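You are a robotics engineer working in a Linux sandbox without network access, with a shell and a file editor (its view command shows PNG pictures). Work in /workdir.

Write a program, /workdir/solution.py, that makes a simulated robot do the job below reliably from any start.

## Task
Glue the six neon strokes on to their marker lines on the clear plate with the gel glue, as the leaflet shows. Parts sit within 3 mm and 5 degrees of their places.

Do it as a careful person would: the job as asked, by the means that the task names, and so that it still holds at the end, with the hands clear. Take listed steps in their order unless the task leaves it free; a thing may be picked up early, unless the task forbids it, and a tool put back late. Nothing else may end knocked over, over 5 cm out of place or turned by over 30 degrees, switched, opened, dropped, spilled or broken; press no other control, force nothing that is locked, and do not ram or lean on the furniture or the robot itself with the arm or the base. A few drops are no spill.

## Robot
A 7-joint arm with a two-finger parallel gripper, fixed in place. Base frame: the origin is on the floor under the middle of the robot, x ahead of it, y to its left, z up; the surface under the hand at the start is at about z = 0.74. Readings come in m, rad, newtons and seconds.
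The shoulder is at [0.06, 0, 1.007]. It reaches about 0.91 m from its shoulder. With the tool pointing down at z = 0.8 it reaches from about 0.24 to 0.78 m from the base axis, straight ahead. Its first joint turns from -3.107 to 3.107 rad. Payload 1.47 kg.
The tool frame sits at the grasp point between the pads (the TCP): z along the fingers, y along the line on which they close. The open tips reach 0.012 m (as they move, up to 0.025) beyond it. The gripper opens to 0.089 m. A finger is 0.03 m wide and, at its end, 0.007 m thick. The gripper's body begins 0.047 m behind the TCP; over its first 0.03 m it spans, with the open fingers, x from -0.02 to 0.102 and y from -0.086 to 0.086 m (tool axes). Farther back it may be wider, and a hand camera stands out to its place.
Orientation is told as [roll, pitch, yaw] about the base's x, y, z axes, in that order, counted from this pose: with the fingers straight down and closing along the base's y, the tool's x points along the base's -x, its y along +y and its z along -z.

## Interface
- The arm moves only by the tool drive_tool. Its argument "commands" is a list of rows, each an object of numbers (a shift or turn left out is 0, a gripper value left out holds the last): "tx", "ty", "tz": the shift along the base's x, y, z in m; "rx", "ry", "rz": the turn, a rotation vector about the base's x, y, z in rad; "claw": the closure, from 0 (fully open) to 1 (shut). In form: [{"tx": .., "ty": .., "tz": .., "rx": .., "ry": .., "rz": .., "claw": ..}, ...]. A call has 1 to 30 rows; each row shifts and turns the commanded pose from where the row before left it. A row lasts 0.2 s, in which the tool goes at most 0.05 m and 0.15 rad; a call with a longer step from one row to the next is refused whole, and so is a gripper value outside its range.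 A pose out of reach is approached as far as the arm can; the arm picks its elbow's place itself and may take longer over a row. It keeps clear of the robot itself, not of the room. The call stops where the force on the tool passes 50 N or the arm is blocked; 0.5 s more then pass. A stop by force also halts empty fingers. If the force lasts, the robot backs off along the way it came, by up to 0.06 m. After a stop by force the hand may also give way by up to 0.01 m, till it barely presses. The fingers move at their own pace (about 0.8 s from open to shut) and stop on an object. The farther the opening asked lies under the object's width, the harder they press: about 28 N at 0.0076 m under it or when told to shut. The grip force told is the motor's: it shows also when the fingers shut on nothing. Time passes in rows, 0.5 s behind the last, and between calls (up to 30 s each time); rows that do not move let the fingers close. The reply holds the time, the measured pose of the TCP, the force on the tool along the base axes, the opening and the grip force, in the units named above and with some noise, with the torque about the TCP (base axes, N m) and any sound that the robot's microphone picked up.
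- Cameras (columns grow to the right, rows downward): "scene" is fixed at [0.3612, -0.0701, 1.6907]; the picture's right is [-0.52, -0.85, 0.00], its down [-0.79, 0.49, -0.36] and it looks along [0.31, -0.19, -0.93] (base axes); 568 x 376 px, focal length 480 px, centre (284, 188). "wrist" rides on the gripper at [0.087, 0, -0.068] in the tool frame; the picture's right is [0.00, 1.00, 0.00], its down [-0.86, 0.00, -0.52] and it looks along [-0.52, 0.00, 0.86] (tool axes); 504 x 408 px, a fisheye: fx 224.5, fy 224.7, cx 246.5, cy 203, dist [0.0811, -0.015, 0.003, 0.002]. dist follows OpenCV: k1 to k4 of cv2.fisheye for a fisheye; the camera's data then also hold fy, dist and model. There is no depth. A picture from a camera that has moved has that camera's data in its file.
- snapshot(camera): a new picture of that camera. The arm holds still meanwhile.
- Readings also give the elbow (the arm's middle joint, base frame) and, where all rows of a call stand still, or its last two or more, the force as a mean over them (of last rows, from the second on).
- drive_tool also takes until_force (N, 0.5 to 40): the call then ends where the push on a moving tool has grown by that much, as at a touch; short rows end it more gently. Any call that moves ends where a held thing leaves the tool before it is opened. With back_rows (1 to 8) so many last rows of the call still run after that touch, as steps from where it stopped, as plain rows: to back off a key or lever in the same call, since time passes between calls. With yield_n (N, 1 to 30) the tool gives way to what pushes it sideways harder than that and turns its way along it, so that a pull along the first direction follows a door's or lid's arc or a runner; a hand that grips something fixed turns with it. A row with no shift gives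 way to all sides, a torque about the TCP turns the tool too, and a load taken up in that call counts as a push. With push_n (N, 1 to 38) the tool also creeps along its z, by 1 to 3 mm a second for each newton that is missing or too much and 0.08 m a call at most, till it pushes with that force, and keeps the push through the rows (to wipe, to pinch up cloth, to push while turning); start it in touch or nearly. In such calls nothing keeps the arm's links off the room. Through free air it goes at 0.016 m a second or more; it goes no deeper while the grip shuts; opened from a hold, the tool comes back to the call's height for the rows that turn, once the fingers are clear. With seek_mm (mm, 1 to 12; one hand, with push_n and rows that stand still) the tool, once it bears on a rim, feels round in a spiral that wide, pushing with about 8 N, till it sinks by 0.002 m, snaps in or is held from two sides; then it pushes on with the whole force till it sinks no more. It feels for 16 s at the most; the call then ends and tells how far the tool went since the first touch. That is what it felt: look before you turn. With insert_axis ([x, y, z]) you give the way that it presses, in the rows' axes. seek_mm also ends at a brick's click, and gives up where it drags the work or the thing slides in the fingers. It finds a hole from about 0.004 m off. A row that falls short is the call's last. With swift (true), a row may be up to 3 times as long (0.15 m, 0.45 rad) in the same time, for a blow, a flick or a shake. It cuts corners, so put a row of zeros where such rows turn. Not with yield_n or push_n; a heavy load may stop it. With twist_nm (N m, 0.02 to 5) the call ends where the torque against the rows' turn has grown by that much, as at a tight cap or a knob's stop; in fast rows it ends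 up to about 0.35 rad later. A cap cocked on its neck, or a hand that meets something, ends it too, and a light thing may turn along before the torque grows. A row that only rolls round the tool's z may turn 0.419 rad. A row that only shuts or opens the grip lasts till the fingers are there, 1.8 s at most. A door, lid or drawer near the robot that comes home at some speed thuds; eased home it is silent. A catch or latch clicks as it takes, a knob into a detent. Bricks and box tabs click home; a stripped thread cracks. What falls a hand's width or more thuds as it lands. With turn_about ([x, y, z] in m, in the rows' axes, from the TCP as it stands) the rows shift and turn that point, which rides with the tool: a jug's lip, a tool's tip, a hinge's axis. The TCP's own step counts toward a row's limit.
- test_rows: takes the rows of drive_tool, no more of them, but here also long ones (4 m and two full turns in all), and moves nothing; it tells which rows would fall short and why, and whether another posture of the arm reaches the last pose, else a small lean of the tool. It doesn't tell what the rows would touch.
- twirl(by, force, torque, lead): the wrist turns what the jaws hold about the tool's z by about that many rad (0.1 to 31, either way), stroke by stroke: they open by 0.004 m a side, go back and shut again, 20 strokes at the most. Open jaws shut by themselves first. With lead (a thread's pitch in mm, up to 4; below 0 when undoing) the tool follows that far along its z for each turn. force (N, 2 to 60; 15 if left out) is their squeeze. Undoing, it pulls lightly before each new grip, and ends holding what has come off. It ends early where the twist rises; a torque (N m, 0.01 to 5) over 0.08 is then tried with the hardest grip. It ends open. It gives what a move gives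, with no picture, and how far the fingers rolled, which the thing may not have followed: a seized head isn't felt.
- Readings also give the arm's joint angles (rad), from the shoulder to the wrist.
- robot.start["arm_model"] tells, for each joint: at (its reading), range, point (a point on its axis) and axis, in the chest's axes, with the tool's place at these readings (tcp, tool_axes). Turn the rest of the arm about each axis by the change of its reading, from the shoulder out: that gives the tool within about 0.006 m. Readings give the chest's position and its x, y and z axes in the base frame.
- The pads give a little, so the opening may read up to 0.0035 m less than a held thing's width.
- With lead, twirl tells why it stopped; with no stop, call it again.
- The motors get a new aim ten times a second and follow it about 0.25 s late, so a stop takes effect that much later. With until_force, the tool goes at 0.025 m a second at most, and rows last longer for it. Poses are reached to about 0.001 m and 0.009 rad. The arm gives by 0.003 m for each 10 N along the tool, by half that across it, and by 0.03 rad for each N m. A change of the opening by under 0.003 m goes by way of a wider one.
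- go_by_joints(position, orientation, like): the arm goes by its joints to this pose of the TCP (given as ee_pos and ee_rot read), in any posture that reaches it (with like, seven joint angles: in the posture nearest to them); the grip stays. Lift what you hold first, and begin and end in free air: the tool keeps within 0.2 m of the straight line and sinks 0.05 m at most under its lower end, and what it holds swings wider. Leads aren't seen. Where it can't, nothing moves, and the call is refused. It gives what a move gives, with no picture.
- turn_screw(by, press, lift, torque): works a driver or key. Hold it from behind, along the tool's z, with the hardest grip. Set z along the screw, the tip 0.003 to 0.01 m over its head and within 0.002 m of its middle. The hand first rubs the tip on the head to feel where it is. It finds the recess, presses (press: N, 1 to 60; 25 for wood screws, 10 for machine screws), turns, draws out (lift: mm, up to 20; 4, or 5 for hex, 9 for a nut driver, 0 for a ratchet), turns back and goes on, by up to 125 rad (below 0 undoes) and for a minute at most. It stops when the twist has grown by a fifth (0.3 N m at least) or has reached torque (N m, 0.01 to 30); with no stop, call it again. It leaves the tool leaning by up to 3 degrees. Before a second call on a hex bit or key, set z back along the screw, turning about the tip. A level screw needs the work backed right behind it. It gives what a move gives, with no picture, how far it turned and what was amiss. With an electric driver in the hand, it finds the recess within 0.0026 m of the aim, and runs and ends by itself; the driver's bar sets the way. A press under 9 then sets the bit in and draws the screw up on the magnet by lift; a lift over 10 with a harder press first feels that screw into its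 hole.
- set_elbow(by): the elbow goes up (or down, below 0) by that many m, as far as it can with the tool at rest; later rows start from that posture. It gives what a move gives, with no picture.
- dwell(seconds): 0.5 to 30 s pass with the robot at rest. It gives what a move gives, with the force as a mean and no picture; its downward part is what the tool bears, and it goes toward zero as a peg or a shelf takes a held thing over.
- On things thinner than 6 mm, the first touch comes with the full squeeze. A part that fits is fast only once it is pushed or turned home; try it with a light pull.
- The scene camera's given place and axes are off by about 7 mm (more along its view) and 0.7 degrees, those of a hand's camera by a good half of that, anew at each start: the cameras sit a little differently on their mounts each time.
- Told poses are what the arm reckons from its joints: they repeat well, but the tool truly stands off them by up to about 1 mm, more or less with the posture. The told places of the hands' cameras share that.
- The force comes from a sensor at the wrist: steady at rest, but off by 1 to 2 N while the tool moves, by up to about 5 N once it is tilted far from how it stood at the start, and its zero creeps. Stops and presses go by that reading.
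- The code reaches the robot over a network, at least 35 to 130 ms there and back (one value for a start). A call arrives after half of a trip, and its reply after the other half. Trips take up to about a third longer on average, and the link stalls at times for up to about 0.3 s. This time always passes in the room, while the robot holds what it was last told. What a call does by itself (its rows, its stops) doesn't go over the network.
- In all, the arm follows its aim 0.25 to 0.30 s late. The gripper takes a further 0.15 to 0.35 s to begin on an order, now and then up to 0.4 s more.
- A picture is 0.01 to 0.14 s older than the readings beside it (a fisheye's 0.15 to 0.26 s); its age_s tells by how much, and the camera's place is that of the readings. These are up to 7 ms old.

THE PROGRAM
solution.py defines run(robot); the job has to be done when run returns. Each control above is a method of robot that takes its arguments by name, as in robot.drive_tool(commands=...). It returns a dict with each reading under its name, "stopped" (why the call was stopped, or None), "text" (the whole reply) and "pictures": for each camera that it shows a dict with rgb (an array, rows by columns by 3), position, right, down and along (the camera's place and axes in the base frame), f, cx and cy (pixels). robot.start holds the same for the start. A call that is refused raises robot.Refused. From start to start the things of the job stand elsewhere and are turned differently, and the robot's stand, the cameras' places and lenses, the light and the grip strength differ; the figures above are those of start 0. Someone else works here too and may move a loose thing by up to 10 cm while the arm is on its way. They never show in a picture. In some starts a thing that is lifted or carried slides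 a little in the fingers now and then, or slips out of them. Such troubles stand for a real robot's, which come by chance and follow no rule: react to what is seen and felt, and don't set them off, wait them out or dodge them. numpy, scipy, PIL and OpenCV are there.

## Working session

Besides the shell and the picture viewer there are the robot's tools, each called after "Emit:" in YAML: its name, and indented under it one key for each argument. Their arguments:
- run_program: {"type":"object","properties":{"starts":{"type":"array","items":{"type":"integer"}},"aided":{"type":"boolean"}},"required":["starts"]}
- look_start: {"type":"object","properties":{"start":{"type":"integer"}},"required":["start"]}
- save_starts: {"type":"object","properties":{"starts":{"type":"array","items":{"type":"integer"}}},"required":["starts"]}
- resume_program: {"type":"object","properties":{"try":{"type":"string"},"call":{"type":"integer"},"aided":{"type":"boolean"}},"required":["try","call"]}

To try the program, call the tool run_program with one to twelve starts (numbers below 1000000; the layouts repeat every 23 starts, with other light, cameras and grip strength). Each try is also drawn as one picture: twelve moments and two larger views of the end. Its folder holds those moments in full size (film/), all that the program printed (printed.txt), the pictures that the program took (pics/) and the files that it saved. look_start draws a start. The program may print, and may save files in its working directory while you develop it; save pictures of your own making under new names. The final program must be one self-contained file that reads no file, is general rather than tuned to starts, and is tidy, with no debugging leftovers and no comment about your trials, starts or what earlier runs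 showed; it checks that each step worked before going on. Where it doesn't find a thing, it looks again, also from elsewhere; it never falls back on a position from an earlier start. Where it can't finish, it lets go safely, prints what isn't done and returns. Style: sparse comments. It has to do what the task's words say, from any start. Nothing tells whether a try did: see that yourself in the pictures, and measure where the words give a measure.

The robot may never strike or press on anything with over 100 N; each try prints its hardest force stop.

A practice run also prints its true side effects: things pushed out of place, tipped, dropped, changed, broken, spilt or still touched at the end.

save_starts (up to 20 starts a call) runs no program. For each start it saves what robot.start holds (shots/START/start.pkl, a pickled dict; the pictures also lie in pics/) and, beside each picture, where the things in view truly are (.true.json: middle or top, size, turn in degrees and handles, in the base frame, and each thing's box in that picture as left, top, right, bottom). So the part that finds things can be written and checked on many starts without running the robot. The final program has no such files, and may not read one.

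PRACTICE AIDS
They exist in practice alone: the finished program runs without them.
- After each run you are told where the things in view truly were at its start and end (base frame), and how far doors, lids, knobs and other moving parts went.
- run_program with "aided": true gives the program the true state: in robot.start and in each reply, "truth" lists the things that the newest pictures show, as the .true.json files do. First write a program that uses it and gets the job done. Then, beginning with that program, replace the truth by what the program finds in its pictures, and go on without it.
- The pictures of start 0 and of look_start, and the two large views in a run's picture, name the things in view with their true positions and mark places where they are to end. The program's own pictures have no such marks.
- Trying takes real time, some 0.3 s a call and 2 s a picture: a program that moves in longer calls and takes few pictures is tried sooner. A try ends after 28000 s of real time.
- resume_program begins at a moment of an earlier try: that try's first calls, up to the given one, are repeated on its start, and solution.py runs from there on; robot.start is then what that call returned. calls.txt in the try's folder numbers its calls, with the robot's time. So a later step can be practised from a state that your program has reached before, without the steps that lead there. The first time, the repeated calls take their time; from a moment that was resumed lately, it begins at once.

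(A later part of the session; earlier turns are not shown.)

```bash
cd /workdir; sed -n 60,85p src/20_view.py; cat src/35_things.py src/50_arm.py
```

```text
                angle = r / self._stretch(angle)
        return at_height(m * (np.sin(angle) / r)[..., None], np.cos(angle))

    def rays(self, pixels):
        return self.local_rays(pixels) @ self.camera[:3, :3].T

    def on_level(self, pixels, z):
        origin, d = self.camera[:3, 3], self.rays(pixels)
        return origin + d * ((z - origin[2]) / np.minimum(d[..., 2:], -0.02))

    def sample(self, image, pixels):
        return map_coordinates(image, [pixels[..., 1], pixels[..., 0]], order=1, mode="nearest")

    def warp(self, image, points):
        pixels = self.project(points).astype(np.float32)
        return cv2.remap(image, pixels[..., 0], pixels[..., 1], cv2.INTER_LINEAR)


# ---------------------------------------------------------------- the plate

AREA_LOW, AREA_HIGH = np.array([0.15, -0.8]), np.array([1.1, 0.8])


def area_grid(step, z):
    x, y = (np.arange(AREA_LOW[k], AREA_HIGH[k], step) for k in (0, 1))
    return at_height(np.stack(np.meshgrid(x, y, indexing="ij"), axis=-1), z)
# ---------------------------------------------------------------- finding the other things

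LEAFLET_WIDTH, LEAFLET_HEIGHT, LEAFLET_SLOPE = 0.42, 0.265, 0.625
CELL = 4 * MM


def find_holder(views, z):
    """The holder's floor, where the sight lines to the bottle in it cross; None if that is not seen."""
    T = find(BOTTLE_IN_HOLDER, views, z)
    if T is None:
        return None
    rows, offsets = [np.eye(2) / 20], [np.zeros(2)]
    for view in views:
        score, seen = refit(BOTTLE_IN_HOLDER, [view], T, UPRIGHT)
        sight = seen[:2, 3] - view.camera[:2, 3]
        if score > 0.7:
            rows.append(np.array([sight[::-1] * [1, -1], sight / 6]) / (sight @ sight))
            offsets.append(rows[-1] @ (seen - T)[:2, 3])
    return pose(T[:3, 3] + at_height(np.linalg.lstsq(np.vstack(rows), np.concatenate(offsets), rcond=None)[0], 0))


def colour_signs(views, colour):
    """Pictures that are 1 where this colour shows, and -1 where the bare table does."""
    masks = [colour_mask(v, colour, 3).astype(np.float32) for v in views]
    return [mask - v.plain * (1 - cv2.dilate(mask, np.ones((5, 5)))) * past_the_hand([v])
            for v, mask in zip(views, masks)]


def rough_poses(shape, views, room):
    """The likeliest places where the pictures show the shape's colour and none of them sees through."""
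    signs = colour_signs(views, shape.colour)
    half, cells = int(norm(shape.spine).max() / CELL) + 8, area_grid(CELL, 0)[..., :2]
    searched = (room.bare & (norm(cells - SHOULDER[:2]) < 0.87) & (norm(cells - room.plate[:2, 3]) < 0.55)
                & ~room.on_look_alike(shape, cells))

    def drawn(yaw, width):
        image = np.zeros((2 * half + 1,) * 2, np.float32)
        p = apply(flat_pose(0, 0, 0, yaw), shape.core)[:, 1::-1] / CELL + half
        return cv2.polylines(image, [np.int32(p * 16)], False, 1.0, width, shift=4) / image.sum()

    best = np.zeros((3, *searched.shape))
    for z in room.table + np.array([5, 12, 19, 26]) * MM:
        votes = sum(v.warp(sign, at_height(cells, z)) for v, sign in zip(views, signs)).clip(0) * searched
        for yaw in np.radians(np.arange(0, 180 if shape.straight else 360, 6)):
            scores = cv2.filter2D(votes, -1, drawn(yaw, int(2 * shape.half / CELL) - 1) - drawn(yaw, 12) / 2)
            best = np.where(scores > best[0], np.broadcast_arrays(scores, z - shape.height / 2, yaw), best)
    for _ in range(4):
        cell = np.unravel_index(best[0].argmax(), searched.shape)
        score, z, yaw = best[:, cell[0], cell[1]]
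        if score > 0.4:
            yield flat_pose(*cells[cell], z, yaw)
        best[0] *= norm(cells - cells[cell]) > 0.06


def rough_attitudes(shape, views, room, near):
    """The likeliest poses of a stroke that has tumbled near this place."""
    signs = [cv2.GaussianBlur(sign, (0, 0), 2) for sign in colour_signs(views, shape.colour)]

    def votes(points):
        return np.mean([v.sample(sign, v.project(points)) for v, sign in zip(views, signs)], axis=0)

    reach = norm(shape.spine).max() + 0.015
    block = np.mgrid[-reach:reach:3 * MM, -reach:reach:3 * MM, 0:reach + 0.015:3 * MM].reshape(3, -1).T
    block = block + (*near[:2], room.table)
    weights = (votes(block) - 0.4).clip(0) * ~room.on_look_alike(shape, block) + 1e-9
    middle = weights @ block / weights.sum()
    poses = [pose(middle, R) @ pose(-shape.core.mean(0)) for R in Rotation.random(2000, random_state=0).as_matrix()]
    scores = votes(np.array([apply(T, shape.hull[:, :] * [1, 1, 0.5] + HEIGHT / 4 * UP) for T in poses])).mean(1)
    return [poses[k] for k in np.argsort(-scores)[:2]]


def facing(fallen, views, T):
    """T, turned end for end if the edges of the bottle's nozzle, or the gloss on a stroke's round side, say so."""
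    def strip(P, view, image, x, y, z):
        return view.warp(image, apply(P, at_height(np.stack(np.meshgrid(x, y), axis=-1), z)))

    def nozzle(P, view):
        shade = strip(P, view, view.shade, fallen.length / 2 + np.arange(8, 27, 2) * MM,
                      np.arange(-6, 6.1, 0.5) * MM, fallen.half)
        off_the_lines = cv2.erode(shade, np.ones((9, 1)))[1:] > 0.4
        return np.median((np.minimum(np.abs(np.diff(np.log(shade + 0.05), axis=0)), 0.05) * off_the_lines).sum(0))

    def gloss(P, view):
        face = strip(P, view, view.rgb.astype(np.float32), np.linspace(-0.4, 0.4, 25) * fallen.length,
                     np.arange(1.5, 6.6, 0.5) * MM, fallen.height)
        across = np.log(face.mean(1) + 8).mean(1)
        return (2 * across[2:-2] - across[:-4] - across[4:]).max()

    sign = nozzle if fallen.thing is BOTTLE else gloss
    dbg("facing", [np.array([sign(P, view) for view in views]) for P in (T, T @ flat_pose(0, 0, 0, np.pi))])  # dbg
    return max((T, T @ flat_pose(0, 0, 0, np.pi)), key=lambda P: sum(sign(P, view) for view in views))


def make_out(thing, views, room):
    """(agreement, shape, pose) of a thing that may stand askew, lie on its side or have tumbled."""
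    fallen, best = FALLEN.get(thing), (0.0, None, None)
    places = list(rough_poses(fallen or thing, views, room))

    def guesses():
        for rough in places:
            yield (fallen, rough, SLOPING) if fallen else (thing, rough, ASKEW)
            if fallen and thing is not BOTTLE:
                yield thing, rough @ pose(-HALF_WIDTH * UP) @ inverse(thing.holds[0][0]), ASKEW
        for rough in places[:2]:
            if thing is not BOTTLE and best[0] < 0.85:
                yield from ((TUMBLED[thing], T, ANYHOW) for T in rough_attitudes(TUMBLED[thing], views, room, rough[:3, 3]))

    for shape, start, spread in guesses():
        score, T = refit(shape, views, start, spread, room.others(thing))
        score -= 0.05 * isinstance(shape, Tumbled)
        if score > best[0] and room.on_look_alike(thing, apply(T, shape.core)).mean() < 0.5:
            best = score, shape, T
    dbg("made out", thing.name, round(best[0], 2), type(best[1]).__name__, best[1] and show(best[2]), best[1] and round(np.degrees(tilt_of(best[2]))))  # dbg
    return best


def past_the_hand(views):
    """1 at the pixels that the hand leaves free in these wrist pictures."""
    hidden = np.percentile([v.shade for v in views], 80, axis=0) < 0.4
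    hidden[int(0.84 * len(hidden)):] = True
    return cv2.erode((~hidden).astype(np.float32), np.ones((9, 9)), borderValue=0)


def bare_table(views):
    """Which cells of area_grid some picture shows to be bare table."""
    grid, free = area_grid(CELL, TABLE_Z), past_the_hand(views)
    bare = [v.warp(free * v.plain, grid) > 0.5 for v in views]
    return np.any(bare, axis=0)


def find_leaflets(views, plate):
    """Poses of the leaflets' lower edges: where print on a leaning plane agrees between the pictures."""
    free = past_the_hand(views)
    images = [np.dstack([np.log(v.shade + 0.1), free]) for v in views]
    xs, ys = plate[0, 3] + np.arange(0.1, 0.4, CELL), plate[1, 3] + np.arange(-0.8, 0.8, CELL)
    y, h = np.meshgrid(ys, np.arange(0.03, 0.2, CELL))

    def likeness(x):
        marks = []
        for view, image in zip(views, images):
            face = view.warp(image, np.stack([x + h * LEAFLET_SLOPE, y, TABLE_Z + h], axis=-1))
            soft = cv2.GaussianBlur(face, (0, 0), 2)
            marks.append(np.tanh(8 * (face[..., 0] - soft[..., 0])) * (soft[..., 1] > 0.97))
        return (np.sum(marks, 0) ** 2 - np.square(marks).sum(0)).mean(0)

    ridge = np.array([likeness(x) for x in xs], np.float32)
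    ridge = np.clip(ridge - cv2.blur(ridge, (1, 11)), -0.3, 0.3)
    half, yaws, scores = int(LEAFLET_WIDTH / 2 / CELL), np.radians(np.arange(-15, 16)), []
    for yaw in yaws:
        edge = np.zeros((2 * half + 1,) * 2, np.float32)
        ends = half + np.outer([-1, 1], [np.cos(yaw), -np.sin(yaw)]) * half
        cv2.polylines(edge, [np.int32(ends * 16)], False, 1.0, shift=4)
        scores.append(cv2.filter2D(ridge, -1, edge / edge.sum(), borderType=cv2.BORDER_CONSTANT))
    scores, found = np.array(scores), []
    while scores.max() > 0.09:
        k, i, j = np.unravel_index(scores.argmax(), scores.shape)
        found.append(flat_pose(xs[i], ys[j], TABLE_Z, yaws[k]))
        scores[:, :, max(j - 2 * half, 0):j + 2 * half] = 0
    return found
# ---------------------------------------------------------------- the arm

def spare_reach(T):
    """How much the arm could still stretch at this tool pose."""
    flange = T[..., :3, 3] - 0.247 * T[..., :3, 2] - SHOULDER
    along = (flange * T[..., :3, 2]).sum(-1)
    across = np.sqrt(np.maximum(norm(flange) ** 2 - along ** 2, 0))
    return 0.649 - np.hypot(along, across - 0.076)


def to_polar(T):
    """Radius, bearing, height, tilt (two parts) and winding of a tool pose, about the first joint.

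    The last joint can't wind through 0, where the camera points at the robot."""
    b = bearing(T[:3, 3])
    R = turn("z", -b) @ T[:3, :3] @ DOWN
    tilt = np.cross(UP, R[:, 2])
    tilt *= np.arccos(np.clip(R[2, 2], -1, 1)) / (norm(tilt) + 1e-12)
    winding = yaw_of(Rotation.from_rotvec(-tilt).as_matrix() @ R) % (2 * np.pi)
    return np.array([norm(T[:2, 3] - SHOULDER[:2]), b, T[2, 3], tilt[0], tilt[1], winding])


def from_polar(v):
    position = [SHOULDER[0] + v[0] * np.cos(v[1]), SHOULDER[1] + v[0] * np.sin(v[1]), v[2]]
    tilt = Rotation.from_rotvec([v[3], v[4], 0]).as_matrix()
    return pose(position, turn("z", v[1]) @ tilt @ turn("z", v[5]) @ DOWN)


def within_reach(T, spare=0.012):
    for _ in range(60):
        if spare_reach(T) >= spare:
            break
        T = shifted(T, -4 * MM * outward(T[:3, 3]))
    return T


def sweep(start, end, height, pull):
    """Poses from one polar pose to another, raised to height and pulled towards the robot between."""
    span = np.abs(end - start)
    n = int(np.ceil(max(np.hypot(span[0], span[1] * max(start[0], end[0])) / 0.04,
                        (abs(end[5] + end[1] - start[5] - start[1]) + norm(span[3:5])) / 0.125, 1)))
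    poses = []
    for share in np.linspace(0, 1, n + 1):
        v = start + share * (end - start)
        v[0] = min(v[0], max(max(start[0], end[0]) - pull, 0.4))
        v[2] = max(v[2], height)
        poses.append(within_reach(from_polar(v)))
    return poses


def change(A, B):
    return np.r_[B[:3, 3] - A[:3, 3], Rotation.from_matrix(B[:3, :3] @ A[:3, :3].T).as_rotvec()]


def in_steps(poses, step):
    """The way through these poses, cut into steps that fit a row."""
    way = poses[:1]
    for A, B in zip(poses, poses[1:]):
        d = change(A, B)
        n = int(np.ceil(max(norm(d[:3]) / step, norm(d[3:]) / 0.14) - 1e-6))
        way += [pose(A[:3, 3] + d[:3] * k / n, Rotation.from_rotvec(d[3:] * k / n).as_matrix() @ A[:3, :3])
                for k in range(1, n + 1)]
    return way


def rows_for(poses):
    return [dict(zip(("tx", "ty", "tz", "rx", "ry", "rz"), change(A, B).tolist())) for A, B in zip(poses, poses[1:])]


def claw(opening):
    return float(np.clip(1 - opening / MAX_OPENING, 0, 1))


class Arm:
    def __init__(self, robot):
        self.robot = robot
        self.reading = robot.start
        self.aim = self.tool
        self.mounts = {"wrist": np.zeros(6), "scene": np.zeros(6)}
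        self.on_hand = inverse(self.tool) @ told_place(robot.start["pictures"]["wrist"])

    @property
    def tool(self):
        return pose(self.reading["ee_pos"], turn("xyz", self.reading["ee_rot"]) @ DOWN)

    @property
    def opening(self):
        return self.reading["opening"]

    @property
    def time(self):
        return self.reading["time_s"]

    @property
    def polar(self):
        v = to_polar(self.aim)
        v[5] += 2 * np.pi * np.round((np.pi - self.reading["joint angles"][6] - v[5]) / (2 * np.pi))
        return v

    def view(self, picture, camera):
        told = self.tool @ self.on_hand if camera == "wrist" else told_place(picture)
        return View(picture, told, self.mounts[camera])

    def look(self, camera="wrist"):
        return dbg_look(self, camera)  # dbg
        return self.view(self.robot.snapshot(camera=camera)["pictures"][camera], camera)

    def wait(self, seconds):
        self.reading = self.robot.dwell(seconds=seconds)
        return np.array(self.reading["mean force"])

    def follow(self, poses, step=0.045, opening=None, rest=0, **options):
        """Drive through the poses, then rest for some rows; tells whether the arm got there."""
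        rows = rows_for(in_steps([self.aim] + poses, step)) + [{"tz": 0.0} for _ in range(rest)] or [{"tz": 0.0}]
        if opening is not None:
            rows[0]["claw"] = claw(opening)
        self.aim = poses[-1]
        for k in range(0, len(rows), 30):
            self.reading = self.robot.drive_tool(commands=rows[k:k + 30], **options)
            if self.reading["stopped"]:
                break
        off = change(self.aim, self.tool)
        failed = bool(self.reading["stopped"]) or norm(off[:3]) > 4 * MM or norm(off[3:]) > 0.03
        if failed:
            self.aim = self.tool if norm(off[3:]) > 0.03 else shifted(self.aim, off[:3])
        return not failed

    def move(self, poses, step=0.045, **options):
        if self.follow(poses, step, **options):
            return
        nearly = not self.reading["stopped"] and norm((poses[-1] - self.tool)[:3, 3]) < 0.015
        if not (nearly and self.follow(poses[-1:], step, rest=1)):
            raise Trouble(f"the arm did not get there ({self.reading['stopped'] or 'out of reach'})")

    def rise(self, height, **options):
        self.move([shifted(self.aim, height * UP)], 0.02, **options)

    def raised(self, height):
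        """The aim, raised by as much of this height as the arm can reach."""
        return next((T for T in (shifted(self.aim, h * UP) for h in np.arange(height, 0, -4 * MM))
                     if spare_reach(T) > 0.008), self.aim)

    def feel(self, goal, force=2.0, step=2.5 * MM):
        """Go gently towards the goal; tells whether something was touched."""
        return not self.follow([goal], step, until_force=force)

    def seek_down(self):
        """Feel round on a rim for the hole."""
        self.reading = self.robot.drive_tool(commands=[{"tz": 0.0}] * 3, push_n=5, seek_mm=5, insert_axis=[0, 0, -1])
        self.aim = self.tool

    @property
    def contorted(self):
        joints = self.reading["joint angles"]
        return abs(joints[2]) > 0.5 or joints[5] < 0

    def refold(self, T):
        """Go by the joints into the plain posture, elbow up; by way of a place nearby, if need be."""
        v = to_polar(T)
        for detour in ([], [(0.08, 0, 0.08, 0, 0, np.pi - v[5])], [(-0.05, 0.3, 0.12, 0, 0, 2.0 - v[5])]):
            try:
                for stop in [v + d for d in detour] + [v]:
                    P = from_polar(stop)
                    self.reading = self.robot.go_by_joints(
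                        position=P[:3, 3].tolist(), like=[stop[1], 0.2, 0.0, 1.8, 0.0, 1.1, np.pi - stop[5]],
                        orientation=Rotation.from_matrix(P[:3, :3] @ DOWN).as_euler("xyz").tolist())
                    self.aim = self.tool
                return
            except self.robot.Refused:
                dbg("refused", self.reading["joint angles"])  # dbg
                continue
        raise Trouble("the arm found no way into its plain posture")

    def can_follow(self, poses):
        picks = [self.aim] + poses[::-1][::len(poses) // 30 + 1][::-1]
        return "fall short" not in self.robot.test_rows(commands=rows_for(picks))["text"]

    def settle(self, point, goal):
        """Trim the aim until this point of the tool frame stands at the goal."""
        for _ in range(2):
            error = goal - apply(self.tool, point)
            if norm(error) < 0.7 * MM:
                break
            self.move([shifted(self.aim, 0.8 * error)])

    def fingers(self, opening):
        self.reading = self.robot.drive_tool(commands=[{"claw": claw(opening)}])
```

```bash
cd /workdir; cat src/60_room.py
```

```text
# ---------------------------------------------------------------- the room and the hand in it

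PLATE_HALF = np.array([0.112, 0.117])
HOLDER_WALL, HOLDER_FOOT = 22 * MM, 42 * MM
CLUTTER_HEIGHT = 30 * MM
FINGER_HALF = 15 * MM


def finger_reach(opening):
    return 0.025 - 0.013 * (max(opening - 0.015, 0) / (MAX_OPENING - 0.015)) ** 2


def box_points(x, y, z, step):
    sides = [np.linspace(a, b, int(np.ceil((b - a) / step)) + 1) for a, b in (x, y, z)]
    p = np.stack(np.meshgrid(*sides), axis=-1).reshape(-1, 3)
    return p[np.any((p == p.min(0)) | (p == p.max(0)), axis=1)]


@lru_cache
def hand_points(opening):
    half, tip = opening / 2, finger_reach(opening)
    wing = max(0.065, half + 0.044)
    finger = np.vstack([box_points((-FINGER_HALF, FINGER_HALF), (half, half + 0.0065), (0, tip), 5 * MM),
                        box_points((-0.01, 0.01), (half, half + 0.013), (-0.012, tip - 0.011), 7 * MM),
                        box_points((-0.018, 0.018), (half, half + 0.02), (-0.042, -0.012), 0.015)])
    return np.vstack([finger, finger * [1, -1, 1],
                      box_points((-0.02, 0.02), (-wing, wing), (-0.077, -0.044), 0.012),
                      box_points((-0.035, 0.035), (-0.068, 0.068), (-0.12, -0.077), 0.02),
                      box_points((0.02, 0.104), (-0.03, 0.03), (-0.1, -0.047), 0.02),
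                      box_points((-0.055, 0.055), (-0.055, 0.055), (-0.32, -0.12), 0.04)])


class Room:
    """What stands where. things holds the poses of the strokes and of whatever has fallen."""

    def __init__(self, plate, holder, leaflets, bare):
        self.plate, self.holder, self.leaflets = plate, holder, leaflets
        self.things = {}
        self.bottle_home = True
        self.bare = bare
        self.to_clutter = None

    @property
    def table(self):
        return self.plate[2, 3] - PLATE_RISE

    def with_thing(self, shape, T):
        room = copy(self)
        room.things = {**self.things, shape: T}
        return room

    def others(self, shape):
        return [(s, T) for s, T in self.things.items() if s.name != shape.name]

    def forget(self, shape):
        self.things = dict(self.others(shape))

    def on_look_alike(self, shape, points):
        """Which points, seen from above, lie on another thing of the shape's colour."""
        hit = np.zeros(points.shape[:-1], bool)
        for other, T in self.others(shape):
            if other.colour == shape.colour:
                hit |= np.max(other.offsets((points[..., :2] - T[:2, 3]) @ T[:2, :2]), axis=0) < other.half + 5 * MM
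        return hit

    def by_the_plate(self, points, margin=0.0):
        return np.all(np.abs(apply(inverse(self.plate), points)[..., :2]) < PLATE_HALF + margin, axis=-1)

    def flat_on_table(self, shape):
        foot = apply(self.things[shape], shape.hull)
        return np.abs(foot[:, 2] - self.table).max() < 3 * MM and not self.by_the_plate(foot).any()

    def note_clutter(self):
        """Whatever is neither bare table nor one of the known things counts as low clutter."""
        grid = area_grid(CELL, self.table)
        known = self.by_the_plate(grid, CELL) | (norm(grid[..., :2] - self.holder[:2, 3]) < HOLDER_FOOT + 8 * MM)
        for shape, T in self.things.items():
            known |= shape.offsets(apply(inverse(T), grid)[..., :2])[0] < shape.half + 8 * MM
        self.bare |= known
        clutter = cv2.morphologyEx((~self.bare).astype(np.uint8), cv2.MORPH_OPEN, np.ones((3, 3), np.uint8))
        self.to_clutter = (cv2.distanceTransform(1 - clutter, cv2.DIST_L2, 5) - 1) * CELL

    def clearance(self, points, ignore=()):
        """The least room between these points and anything, beyond a margin that suits that thing."""
        h = points[:, 2] - self.table
        gaps = [h.min() - 1.2 * MM]
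        for leaflet in self.leaflets:
            p = apply(inverse(leaflet), points)
            face = (h * LEAFLET_SLOPE - p[:, 0]) / np.hypot(1, LEAFLET_SLOPE)
            gaps.append(np.max([face - 5 * MM, np.abs(p[:, 1]) - LEAFLET_WIDTH / 2 - 0.03,
                                h - LEAFLET_HEIGHT - 0.01], axis=0).min())
        aside = norm(points[:, :2] - self.holder[:2, 3])
        gaps.append(np.maximum(aside - HOLDER_WALL, h - HOLDER_FLOOR - HOLDER_DEPTH - 2 * MM).min())
        gaps.append(np.maximum(aside - HOLDER_FOOT, h - 8 * MM).min())
        if self.bottle_home and BOTTLE not in ignore:
            gaps.append(np.maximum(aside - 0.021, h - HOLDER_FLOOR - BOTTLE.TOP - 8 * MM).min())
        low, h = points[h < 0.06], h[h < 0.06]
        if len(low):
            outside = (np.abs(apply(inverse(self.plate), low)[:, :2]) - PLATE_HALF).max(1)
            gaps.append(np.maximum(outside, h - PLATE_RISE - 1.5 * MM).min())
            cells = ((low[:, :2] - AREA_LOW) / CELL).T
            gaps.append(np.maximum(map_coordinates(self.to_clutter, cells, order=1), h - CLUTTER_HEIGHT).min())
            for shape, T in self.things.items():
                p = apply(inverse(T), low)
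                p = p[norm(p) < 0.1]
                if shape not in ignore and len(p):
                    aside, beyond = shape.offsets(p[:, :2])
                    above = np.abs(p[:, 2] - shape.height / 2) - shape.height / 2
                    gaps.append(np.max([aside - shape.half, beyond, above], axis=0).min() - 1.5 * MM)
        return min(gaps)

    def allows(self, T, opening, ignore=(), rise=0.0, leeway=0.0):
        """Whether the hand can stand at T, and go straight up from there by rise."""
        top = shifted(T, rise * UP)
        if min(spare_reach(T), spare_reach(top)) < 0.012 or not 0.25 < to_polar(T)[5] < 2 * np.pi - 0.25:
            return False
        return all(self.clearance(apply(P, hand_points(opening)), ignore) >= -leeway for P in (T, top))


# ---------------------------------------------------------------- choosing grips

LEANS = (0, 0.15, 0.3, 0.45, 0.6, -0.15, -0.3, -0.45, -0.6)
ROLLS = (0.15, -0.15, 0.3, -0.3, 0.4, -0.4, 0.5, -0.5)
LIFT, TURNING_ROOM = 0.04, 0.036
BOTTLE_GRIP_HEIGHT, BOTTLE_LIFT = 0.084, 0.06


class Grip:
    """A way to hold a shape. Rolled, the hand takes it from the side and tips it part of the way into line."""

    def __init__(self, shape, rank, flip, lean, roll=0.0):
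        place, self.width = shape.holds[rank]
        self.shape, self.roll = shape, roll
        self.spread, self.slack = self.width + (0.009 if roll else 0.014), self.width + 0.005
        tip, slant, band = finger_reach(self.width), abs(lean), 5 * MM
        ahead = min(band / max(np.tan(slant), 1e-6), 2 * FINGER_HALF / np.cos(slant) - band * np.tan(slant))
        corner = -np.copysign((ahead - band * np.tan(slant)) / 2, lean)
        rise = min(shape.tip_rise, (4 - min(slant / 0.3, 1)) * MM)
        lowest = np.array([np.copysign(FINGER_HALF, lean), 0, tip])
        self.place = place @ flat_pose(0, 0, 0, flip)
        self.upright = hand((corner, 0, rise), 0, lean) @ pose(-lowest)
        self.cost = 0.25 * rank + 2.5 * slant + 6 * abs(roll)

    def rolled(self, T, roll, opening):
        if not roll:
            return T @ self.place @ self.upright
        middle = self.shape.height / 2 * UP
        tool = pose(middle, turn("x", roll)) @ pose(-middle) @ self.upright
        sunk = min(apply(tool, hand_points(opening))[:, 2].min() - 1.5 * MM, 0)
        return T @ self.place @ shifted(tool, -sunk * UP)

    def taking(self, T):
        return self.rolled(T, self.roll, self.spread)

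    def holding(self, T):
        """The tool's pose when it holds the shape standing at T."""
        return self.rolled(T, 0.65 * self.roll, self.slack)

    def can_take(self, room, T, leeway=0.0):
        return room.allows(self.taking(T), self.spread, [self.shape] if self.roll else [], LIFT, leeway)

    def can_leave(self, room, T):
        return room.allows(self.holding(T), self.slack, [self.shape], LIFT)


def grips(shape, leans=LEANS, rolls=(0.0,)):
    return sorted((Grip(shape, rank, flip, lean, roll) for rank in range(len(shape.holds))
                   for flip in (0, np.pi) for lean in leans for roll in rolls), key=lambda grip: grip.cost)


def placing_ways(room, stroke):
    """Each grip and home with which the stroke can be stood on its line, the best first."""
    T = room.things.get(stroke, room.plate)

    def cost(way):
        grip, home = way
        return grip.cost + 0.12 * abs(to_polar(grip.taking(T))[5] - to_polar(grip.holding(room.plate @ home))[5])

    return sorted(((grip, home) for grip in grips(stroke) for home in stroke.homes
                   if grip.can_leave(room, room.plate @ home)), key=cost)


def free_spots(room, shape, near):
    """Bare places on the table in easy reach, the nearest first."""
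    b = bearing(room.plate[:3, 3])
    spots = [from_polar([r, b + a, room.table, 0, 0, 1])[:3, 3]
             for r in np.arange(0.38, 0.65, 0.04) for a in np.arange(-1.04, 1.05, 0.08)]
    reach = norm(shape.spine).max() + 0.035
    disc = at_height(np.vstack([arc((0, 0), r, np.arange(0, 6.28, 0.2)) for r in np.arange(0, reach, 0.008)]), 4 * MM)
    spots.sort(key=lambda p: norm(p - near) + norm(p - room.plate[:3, 3]))
    return (p for p in spots if room.clearance(p + disc, [shape]) > 0)


def resting_place(room, shape, wanted, can_leave, near):
    """A pose on the table where the shape can be left and then taken with a wanted grip; None if there is none."""
    for spot in islice(free_spots(room, shape, near), 8):
        for yaw in np.radians([0, 30, -30, 60, -60, 90, -90, 120, -120, 150, -150, 180]):
            T = pose(spot, room.plate[:3, :3] @ turn("z", yaw))
            if can_leave(T) and (not wanted or any(g.can_take(room.with_thing(shape, T), T) for g in wanted)):
                return T
    return None


def staging_way(room, shape, wanted):
    """A grip that takes the shape as it lies, and a better place to leave it."""
    T, choice = room.things[shape], grips(shape, rolls=(0.0, *ROLLS) if shape.height >= HEIGHT else (0.0,))
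    for leeway in (0, 3 * MM, 7 * MM):
        for grip in islice((g for g in choice if g.can_take(room, T, leeway)), 4):
            rest = resting_place(room, shape, wanted, lambda R: grip.can_leave(room, R), T[:3, 3])
            if rest is not None:
                return grip, rest
    raise Trouble(f"the {shape.name} lies where the hand cannot take it")


def on_end(grip, spot, side):
    """A fallen stroke's pose on its cut end, and tool poses that go round it from its edges to its walls.

    The hand stays to one side of the arm's plane, where the wrist would flip."""
    fallen, axis = grip.shape, pose((0, 0, HALF_WIDTH))
    yaw = bearing(spot) + np.pi + 1.3 * side - grip.place[0, 0] * np.pi / 4
    T = pose(spot + fallen.length / 2 * UP, turn("z", yaw) @ turn("y", np.pi / 2) @ grip.place[:3, :3].T)
    return T @ inverse(axis), [T @ pose((0, -2.5 * MM * share, 0), turn("x", -share * np.pi / 2))
                               @ grip.taking(inverse(axis)) for share in np.linspace(0, 1, 13)]


def upending_ways(room, fallen):
    """Each grip, spot and side with which a fallen stroke can be stood on end and taken anew."""
    spots = (p for p in free_spots(room, fallen, room.things[fallen][:3, 3]) if norm(p[:2] - SHOULDER[:2]) > 0.45)
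    for spot in islice(spots, 16):
        for side in (1, -1):
            ways = [(grip, spot, side) for grip in grips(fallen, [0.6])
                    if all(room.allows(P, TURNING_ROOM, [fallen], LIFT) for P in on_end(grip, spot, side)[1][::6])]
            if len(ways) > 1:
                return ways[:2]
    raise Trouble(f"there is no room to stand the {fallen.name} up")


class Pinch(Grip):
    """A way to hold a tumbled stroke that lies at T, with the tool at this pose."""

    def __init__(self, shape, width, T, tool):
        self.shape, self.width, self.spread, self.slack = shape, width, width + 0.012, width + 0.005
        self.place, self.upright, self.roll, self.cost = inverse(T), tool, 0.0, 0.0


def pinches(room, shape):
    """Each pinch that can take the tumbled stroke as it lies."""
    T = room.things[shape]
    for (place, width), side in product(shape.holds, (1, -1)):
        hold = T @ place
        x, y, z = side * hold[:3, 1]
        frame = pose(hold[:3, 3], turn("xz", (np.arcsin(np.clip(z, -1, 1)), np.arctan2(-x, y))))
        for lean, spot in product((0.6, 0.3, 0, -0.3, -0.6), ((0, 8), (8, 8), (-8, 8), (10, 4), (-10, 4))):
            tool = frame @ hand((0, 0, 0), 0, lean) @ pose((spot[0] * MM, 0, spot[1] * MM - finger_reach(width)))
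            grip = Pinch(shape, width, T, tool)
            if abs(z) < 0.6 and grip.can_take(room, T) and room.allows(tool, width, [shape]):
                yield grip


def turning_way(room, shape):
    """A pinch, and a pose to leave the tumbled stroke in, that bring it as near upright as one move can."""
    T, ways = room.things[shape], []
    for grip in pinches(room, shape):
        pinch_axis = grip.taking(T)[:3, 1]
        axis = np.cross(pinch_axis, UP) if shape.straight else pinch_axis
        for axis in [np.cross(T[:3, 2], UP)] if tilt_of(T) < 2.6 else [axis, -axis]:
            for angle in np.arange(min(tilt_of(T), 1.6), 0.3, -0.1):
                R = pose(rotation=Rotation.from_rotvec(angle * axis / norm(axis)).as_matrix() @ T[:3, :3])
                R = shifted(R, -apply(R, shape.hull)[:, 2].min() * UP)
                fall = max(2.5 * MM - apply(grip.holding(R), hand_points(grip.width))[:, 2].min(), 0)
                if fall < 0.012 and grip.holding(R)[2, 2] < -0.5:
                    cost = 30 * fall + 15 * apply(R, shape.core)[:, 2].mean() - angle
                    ways.append((cost, grip, shifted(R, fall * UP)))
                    break
    for _, grip, R in sorted(ways, key=lambda way: way[0])[:12]:
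        def can_leave(S):
            return abs(grip.holding(S @ R)[:3, 2] @ outward(S[:3, 3])) < 0.4 and grip.can_leave(room, S @ R)

        rest = resting_place(room, shape, [], can_leave, T[:3, 3])
        if rest is not None:
            return grip, rest @ R
    raise Trouble(f"the {shape.name} lies where the hand cannot take it")


def uprighting_ways(room):
    """Each grip on the fallen bottle, and winding, with which it can be turned upright into its holder."""
    fallen = FALLEN[BOTTLE]
    return [(grip, winding) for grip in (Grip(fallen, 3, np.pi, lean) for lean in (-0.75, -0.65, -0.55))
            for winding in (0.3, -0.3, 0.6, -0.6)
            if room.allows(grip.holding(bottle_at(room.holder[:3, 3], winding) @ inverse(fallen.upright)), 0.05,
                           [fallen], BOTTLE_LIFT)]


def bottle_ways(room, dots):
    """Hand poses, in the bottle's frame, and windings that reach the holder and all these dots."""
    for lean in np.arange(0.4, 0.95, 0.05):
        grip = hand((0, 0, BOTTLE_GRIP_HEIGHT), 0, lean)
        for winding in (0.3, -0.3, 0.6, -0.6):
            if all(room.allows(bottle_at(p, winding) @ grip, 0.05, [BOTTLE], rise)
                   for p, rise in [(room.holder[:3, 3], BOTTLE_LIFT)] + [(p, LIFT) for p in dots]):
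                yield grip, winding


def bottle_at(tip, winding):
    return flat_pose(*tip, bearing(tip) + winding)
```

```bash
cd /workdir; sed -n 1,310p src/70_job.py
```

```text
# ---------------------------------------------------------------- the job

TOLERANCE = 3 * MM, np.radians(5)
WET_TIME, FETCH_TIME, SET_TIME = 56.0, 15.0, 16.5
HOVER, CARRY, HOP = 0.06, 0.032, 7 * MM
PRESSED = 0.7 * MM  # by how much a gentle touch reads low
# by how much a way may be raised, and pulled towards the robot
DETOURS = [(0, 0), (0, 0.05), (0.012, 0), (0, 0.11), (0.04, 0), (0.04, 0.05), (0.09, 0.03), (0.09, 0.09), (0.16, 0.16)]
# winding, lean, and the hand's place from the plate: ahead, to the left, up
WIDE_VIEWS = [(0.3, 0.0, -0.17, -0.17, 0.25), (0.3, 0.0, -0.17, 0.19, 0.25), (0.3, 0.3, -0.03, 0.28, 0.22),
              (0.3, 0.3, -0.03, 0.0, 0.22), (0.3, 0.3, -0.05, -0.26, 0.22)]
VARIANTS = [(0, 0, 0, 0, 0), (0.5, 0, 0, 0.07, 0), (-0.6, 0, 0, -0.07, 0)]
CLOSE_VIEWS = [(0.4, 0.35, -0.03, -0.01, 0.12), (0.4, -0.2, 0.02, 0.01, 0.09), (2.0, 0.0, -0.01, 0.02, 0.09),
               (3.3, 0.0, -0.03, 0.0, 0.11), (4.6, 0.0, 0.0, -0.02, 0.09)]


def viewpoint(plate, winding, lean, *offset):
    p = plate[:3, 3] + offset
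    return within_reach(hand(p, bearing(p) + winding, lean))


def offset_between(A, B):
    d = change(A, B)
    return norm(d[:3]), norm(d[3:])


class Job:
    def __init__(self, robot):
        self.arm = Arm(robot)
        self.room = None
        self.glued = {}
        self.held = None
        self.in_hand = None
        self.width = 0.0
        self.winding = 0.0
        self.dry_at = 0.0
        self.dot_rounds = dict.fromkeys(STROKES, 0)

    @property
    def loose(self):
        return [s for s in STROKES if s not in self.glued]

    # ------------------------------------------------------------ getting about

    def route(self, goal, opening):
        """The lowest clear way to the goal."""
        points, least, step = hand_points(round(max(opening, self.arm.opening), 3)), 0.065, 0.045
        if self.held:
            hull, step = apply(self.in_hand, self.held.hull), 0.028
            points = np.vstack([points, hull])
            least = CARRY - min((hull @ T[2, :3]).min() for T in (self.arm.aim, goal))
        for height, pull in DETOURS:
            across = sweep(self.arm.polar, to_polar(goal), self.room.table + least + height, pull)
            way = in_steps([self.arm.aim, *across, goal], step)
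            gaps = [self.room.clearance(apply(T, points), [self.held]) for T in way]
            ends = np.minimum(gaps[0] + 2 * MM * np.arange(len(way)), gaps[-1] + 2 * MM * np.arange(len(way))[::-1])
            if np.all(gaps >= np.minimum(ends, 6 * MM) - 1e-6):
                break
        dbg("route", height, pull, len(way)) if self.held else 0  # dbg
        return way

    def travel(self, goal, opening=None):
        way = self.route(goal, opening or 0)
        if not self.arm.can_follow(way):
            dbg("cannot follow", self.arm.reading["joint angles"])  # dbg
            self.refold(to_polar(goal))
            way = self.route(goal, opening or 0)
        self.arm.move(way, opening=opening, rest=1)

    def refold(self, towards):
        """Go up and back, and from there by the joints into the plain posture."""
        here = self.arm.polar
        high = np.array([0.45, here[1], 1.0, 0, 0, np.clip(here[5], 0.3, 2 * np.pi - 0.3)])
        self.arm.follow(self.route(from_polar(high), 0))
        high[[1, 5]] = towards[[1, 5]]
        self.arm.refold(from_polar(high))

    def pictures(self, plate, places):
        views = []
        for place in places:
            goal = viewpoint(plate, *place)
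            if self.room:
                self.travel(goal, 0.0)
            else:
                self.arm.move(sweep(self.arm.polar, to_polar(goal), 0.9, 0) + [goal], opening=0.0, rest=2)
            views.append(self.arm.look())
        return views

    # ------------------------------------------------------------ looking round

    def spot_plate(self):
        arm = self.arm
        spots = [spot_plate(arm.view(p, name)) for name, p in arm.robot.start["pictures"].items()]
        for b in (0.0, 0.6, -0.6):
            if max(spots)[0] > 0.6:
                break
            arm.refold(from_polar([0.45, b, 1.05, 0, 0, 0.4]))
            arm.wait(0.5)
            spots += [spot_plate(arm.look(name)) for name in arm.mounts]
        score, x, y, yaw = max(spots)
        if score < 0.5:
            raise Trouble("the marked plate is not to be seen")
        return flat_pose(x, y, TABLE_Z + PLATE_RISE, yaw)

    def feel_level(self, plate):
        """The plate's height, by a touch of the shut fingers on a bare part of it."""
        spot = apply(plate, (0.065, -0.045, finger_reach(0) + 8 * MM))
        goal = hand(spot, bearing(spot) + 4.6)
        self.arm.move(sweep(self.arm.polar, to_polar(goal), spot[2] + 0.03, 0) + [goal], rest=1)
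        if not self.arm.feel(shifted(goal, -0.02 * UP), step=1.5 * MM):
            raise Trouble("the plate was not felt")
        force = self.arm.wait(0.5)
        level = self.arm.tool[2, 3] - finger_reach(0) + PRESSED
        dbg("level", round(level, 4), "fit", round(plate[2, 3], 4), force)  # dbg
        self.arm.rise(0.07)
        return level

    def survey(self, attempt):
        plate = self.spot_plate()
        self.arm.refold(from_polar([0.42, bearing(plate[:3, 3]), 1.0, 0, 0, 0.3]))
        views = self.pictures(plate, [*np.add(WIDE_VIEWS, VARIANTS[attempt]), *CLOSE_VIEWS])
        plate = calibrate(views, plate, False)
        plate[2, 3] = self.feel_level(plate)
        plate = calibrate(views, plate, True)
        holder = find_holder(views, plate[2, 3] - PLATE_RISE + HOLDER_FLOOR)
        if holder is None:
            raise Trouble("the glue bottle is not to be seen")
        self.room = Room(plate, holder, find_leaflets(views, plate), bare_table(views))
        self.find_strokes(views, STROKES)
        dbg_survey(self, views)  # dbg

    def find_strokes(self, views, strokes):
        for stroke in strokes:
            T = find(stroke, views, self.room.table)
            if T is not None:
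                self.room.forget(stroke)
                self.room.things[stroke] = T
        self.room.note_clutter()

    def examine(self, thing, place):
        """Look closely from four sides; gives the shape that the thing shows there, or None."""
        room, views = self.room, []
        for winding in (0.5, 2.0, 4.3, 5.8)[::1 if self.arm.polar[5] < np.pi else -1]:
            goal = hand(at_height(place[:2], room.table + 0.085), bearing(place) + winding) @ pose((-0.015, 0, 0))
            for _ in range(25):
                if not room.allows(goal, 0.08):
                    goal = within_reach(shifted(goal, 0.01 * (UP / 3 - outward(place))))
            self.travel(goal, 0.08)
            views.append(self.arm.look())
        room.forget(thing)
        score, shape, T = make_out(thing, views, room)
        if score < 0.55:
            return None
        room.things[shape] = facing(shape, views, T) if isinstance(shape, Fallen) else T
        if self.arm.contorted:
            self.refold(self.arm.polar)
        return shape

    def locate(self, thing):
        """The shape that the thing shows now; the table is looked over if its place is not known."""
        room = self.room
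        shape = next((s for s in room.things if s.name == thing.name), None)
        for variant in VARIANTS:
            if shape:
                break
            views = self.pictures(room.plate, np.add(WIDE_VIEWS, variant))
            self.find_strokes(views, [s for s in self.loose if s is not thing and FALLEN.get(s) not in room.things])
            if thing is BOTTLE and find(BOTTLE_IN_HOLDER, views, room.holder[2, 3]) is not None:
                return BOTTLE_IN_HOLDER
            score, _, T = make_out(thing, views, room)
            shape = score > 0.33 and self.examine(thing, T[:3, 3])
        if not shape:
            raise Trouble(f"the {thing.name} is not to be seen")
        return shape

    def trim_plate(self, view):
        room = self.room.with_thing(self.held, self.held_at) if self.held else self.room
        plate, marks = track_plate(view, room.plate, self.loose, room.things.items())
        dbg("plate", marks, show(inverse(self.room.plate) @ plate)[[0, 1, 5]])  # dbg
        if marks >= 8:
            self.room.plate = plate
            self.room.things.update({stroke: plate @ place for stroke, place in self.glued.items()})

    # ------------------------------------------------------------ holding things

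    def grasp(self, thing, width, meant, T):
        """Close on the thing at T; the hand was meant to stand at meant, and the pads centre what they close on."""
        self.arm.fingers(0.0)
        if not -4 * MM < self.arm.opening - width < 3 * MM:
            self.arm.fingers(width + 0.012)
            raise Trouble(f"the fingers did not close on the {thing.name}")
        missed = (inverse(meant) @ self.arm.tool)[:3, 3] * [1, 0, 1]
        self.held, self.in_hand, self.width = thing, shifted(inverse(meant) @ T, -missed), width

    def release(self, opening):
        self.arm.fingers(opening)
        self.held = None

    @property
    def held_at(self):
        return self.arm.tool @ self.in_hand

    def still_holding(self):
        if self.arm.opening < self.width - 4.5 * MM:
            self.held = None
        return self.held is not None

    def confirm_hold(self):
        name = self.held.name
        if not self.still_holding():
            raise Trouble(f"the {name} slipped out of the fingers")

    def look_at_held(self):
        self.confirm_hold()
        return self.arm.look()

    def hover(self, grip):
        """Go over the shape and see just where it is; tells whether the grip still suits."""
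        room, shape = self.room, grip.shape
        T = room.things[shape]
        self.travel(within_reach(shifted(grip.taking(T), HOVER * UP)), grip.spread)
        view = self.arm.look()
        score, seen = refit(shape, [view], T, ON_LEVEL, room.others(shape), pose(rotation=T[:3, :3].T))
        dbg("over", shape.name, round(score, 2), show(inverse(T) @ seen)[[0, 1, 5]], dbg_err(shape, seen), "cost", round(grip.cost, 2))  # dbg
        if score < (0.75 if room.flat_on_table(shape) and shape in STROKES else 0.45):
            room.forget(shape)
            self.find_strokes([view], [shape] if shape in STROKES else [])
            return False
        room.things[shape] = seen
        distance, angle = offset_between(T, seen)
        return distance < 3 * MM and angle < 0.05 or distance < 0.01 and angle < 0.15 and grip.can_take(room, seen)

    def holds_fast(self, width):
        """Nudge what stands between the fingers both ways: if glued, it runs the plate into its stops."""
        arm, start, opening = self.arm, self.arm.aim, self.arm.opening
        arm.fingers(width - 3 * MM)
        fast = True
        for way in (1, -1):
            fast = fast and arm.feel(shifted(start, way * 6 * MM * start[:3, 1] * [1, 1, 0]), force=3, step=MM)
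            dbg("pull", show(inverse(start) @ arm.tool)[1], arm.reading["wrist_force"], arm.opening)  # dbg
        arm.feel(start, force=6)
        arm.fingers(opening)
        return fast

    def take(self, grip):
        arm, room, shape = self.arm, self.room, grip.shape
        T = room.things[shape]
        goal = grip.taking(T)
        near = shifted(goal, shape.height * UP)
        arm.move([shifted(goal, LIFT * UP), near], 0.02)
        arm.settle((0, 0, 0), near[:3, 3])
        arm.feel(shifted(arm.aim, -shape.height * UP), force=3, step=4 * MM)
        if arm.tool[2, 3] - goal[2, 3] > max(4 * MM, shape.height / 2 - 5 * MM):
            room.forget(shape)
            raise Trouble(f"the fingers met something at the {shape.name}")
        if room.by_the_plate(apply(T, shape.hull)).any() and self.holds_fast(grip.width):
            raise Stuck(f"the {shape.name} has stuck to the plate where it fell")
        self.grasp(shape, grip.width, goal, goal @ inverse(grip.holding(T)) @ T)
        dbg("took", show(inverse(goal) @ arm.tool), arm.reading["wrist_force"])  # dbg
        room.forget(shape)
        arm.rise(max(room.table + CARRY - T[2, 3], 0.02))

    def carry(self, T):
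        """Bring the held thing over T, low enough for a fall to do no harm; gives a picture."""
        foot = apply(T, self.held.hull)[:, 2].min()
        self.travel(within_reach(shifted(T @ inverse(self.in_hand), (self.room.table + CARRY - foot) * UP)))
        self.arm.wait(0.5)
        return self.look_at_held()

    def lower(self, T, force=10.0, depth=0.7 * MM):
        """Press the held thing down at T, in a light grip so that it levels; gives how much too high the hand stays."""
        arm, goal = self.arm, T @ inverse(self.in_hand)
        arm.move([shifted(goal, max(arm.aim[2, 3] - goal[2, 3], 0.02) * UP)], 0.02)
        arm.feel(shifted(goal, 0.01 * UP), force, 5 * MM)
        self.confirm_hold()
        arm.fingers(self.width - 2 * MM)
        if arm.tool[2, 3] - goal[2, 3] < 0.012:
            arm.settle(self.in_hand[:3, 3], T[:3, 3] + 0.01 * UP)
            arm.feel(shifted(arm.aim, (goal[2, 3] - depth - arm.tool[2, 3]) * UP), force)
        dbg("down", show(inverse(T) @ self.held_at), arm.reading["wrist_force"], arm.reading["gripper_force"])  # dbg
        return arm.tool[2, 3] - goal[2, 3]

    def leave(self, T):
        self.room.things[self.held] = T
        self.release(self.width + 0.005)

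    def set_aside(self, T):
        self.carry(T)
        if self.lower(T) > 5 * MM:
            self.arm.feel(T @ inverse(self.in_hand), force=15, step=4 * MM)
        self.leave(T)
        self.arm.rise(LIFT)

    def lay_aside(self):
        room, shape = self.room, self.held

        def can_leave(T):
            return room.allows(T @ inverse(self.in_hand), round(self.width + 0.005, 3), [shape], LIFT)

        wanted = [grip for grip, _ in placing_ways(room, shape)] if shape in STROKES else []
        for grips_after in (wanted, []):
            rest = resting_place(room, shape, grips_after, can_leave, self.arm.tool[:3, 3])
            if rest is not None:
                return self.set_aside(rest)
        raise Trouble(f"there is no room to put the {shape.name} down")

    def ready_way(self, shape, ways):
        """Hover over the shape with the first of these grips that can take it. If none can, it is laid
        somewhere better; then, or if it is not as expected, None is given."""
        room, T = self.room, self.room.things[shape]
```

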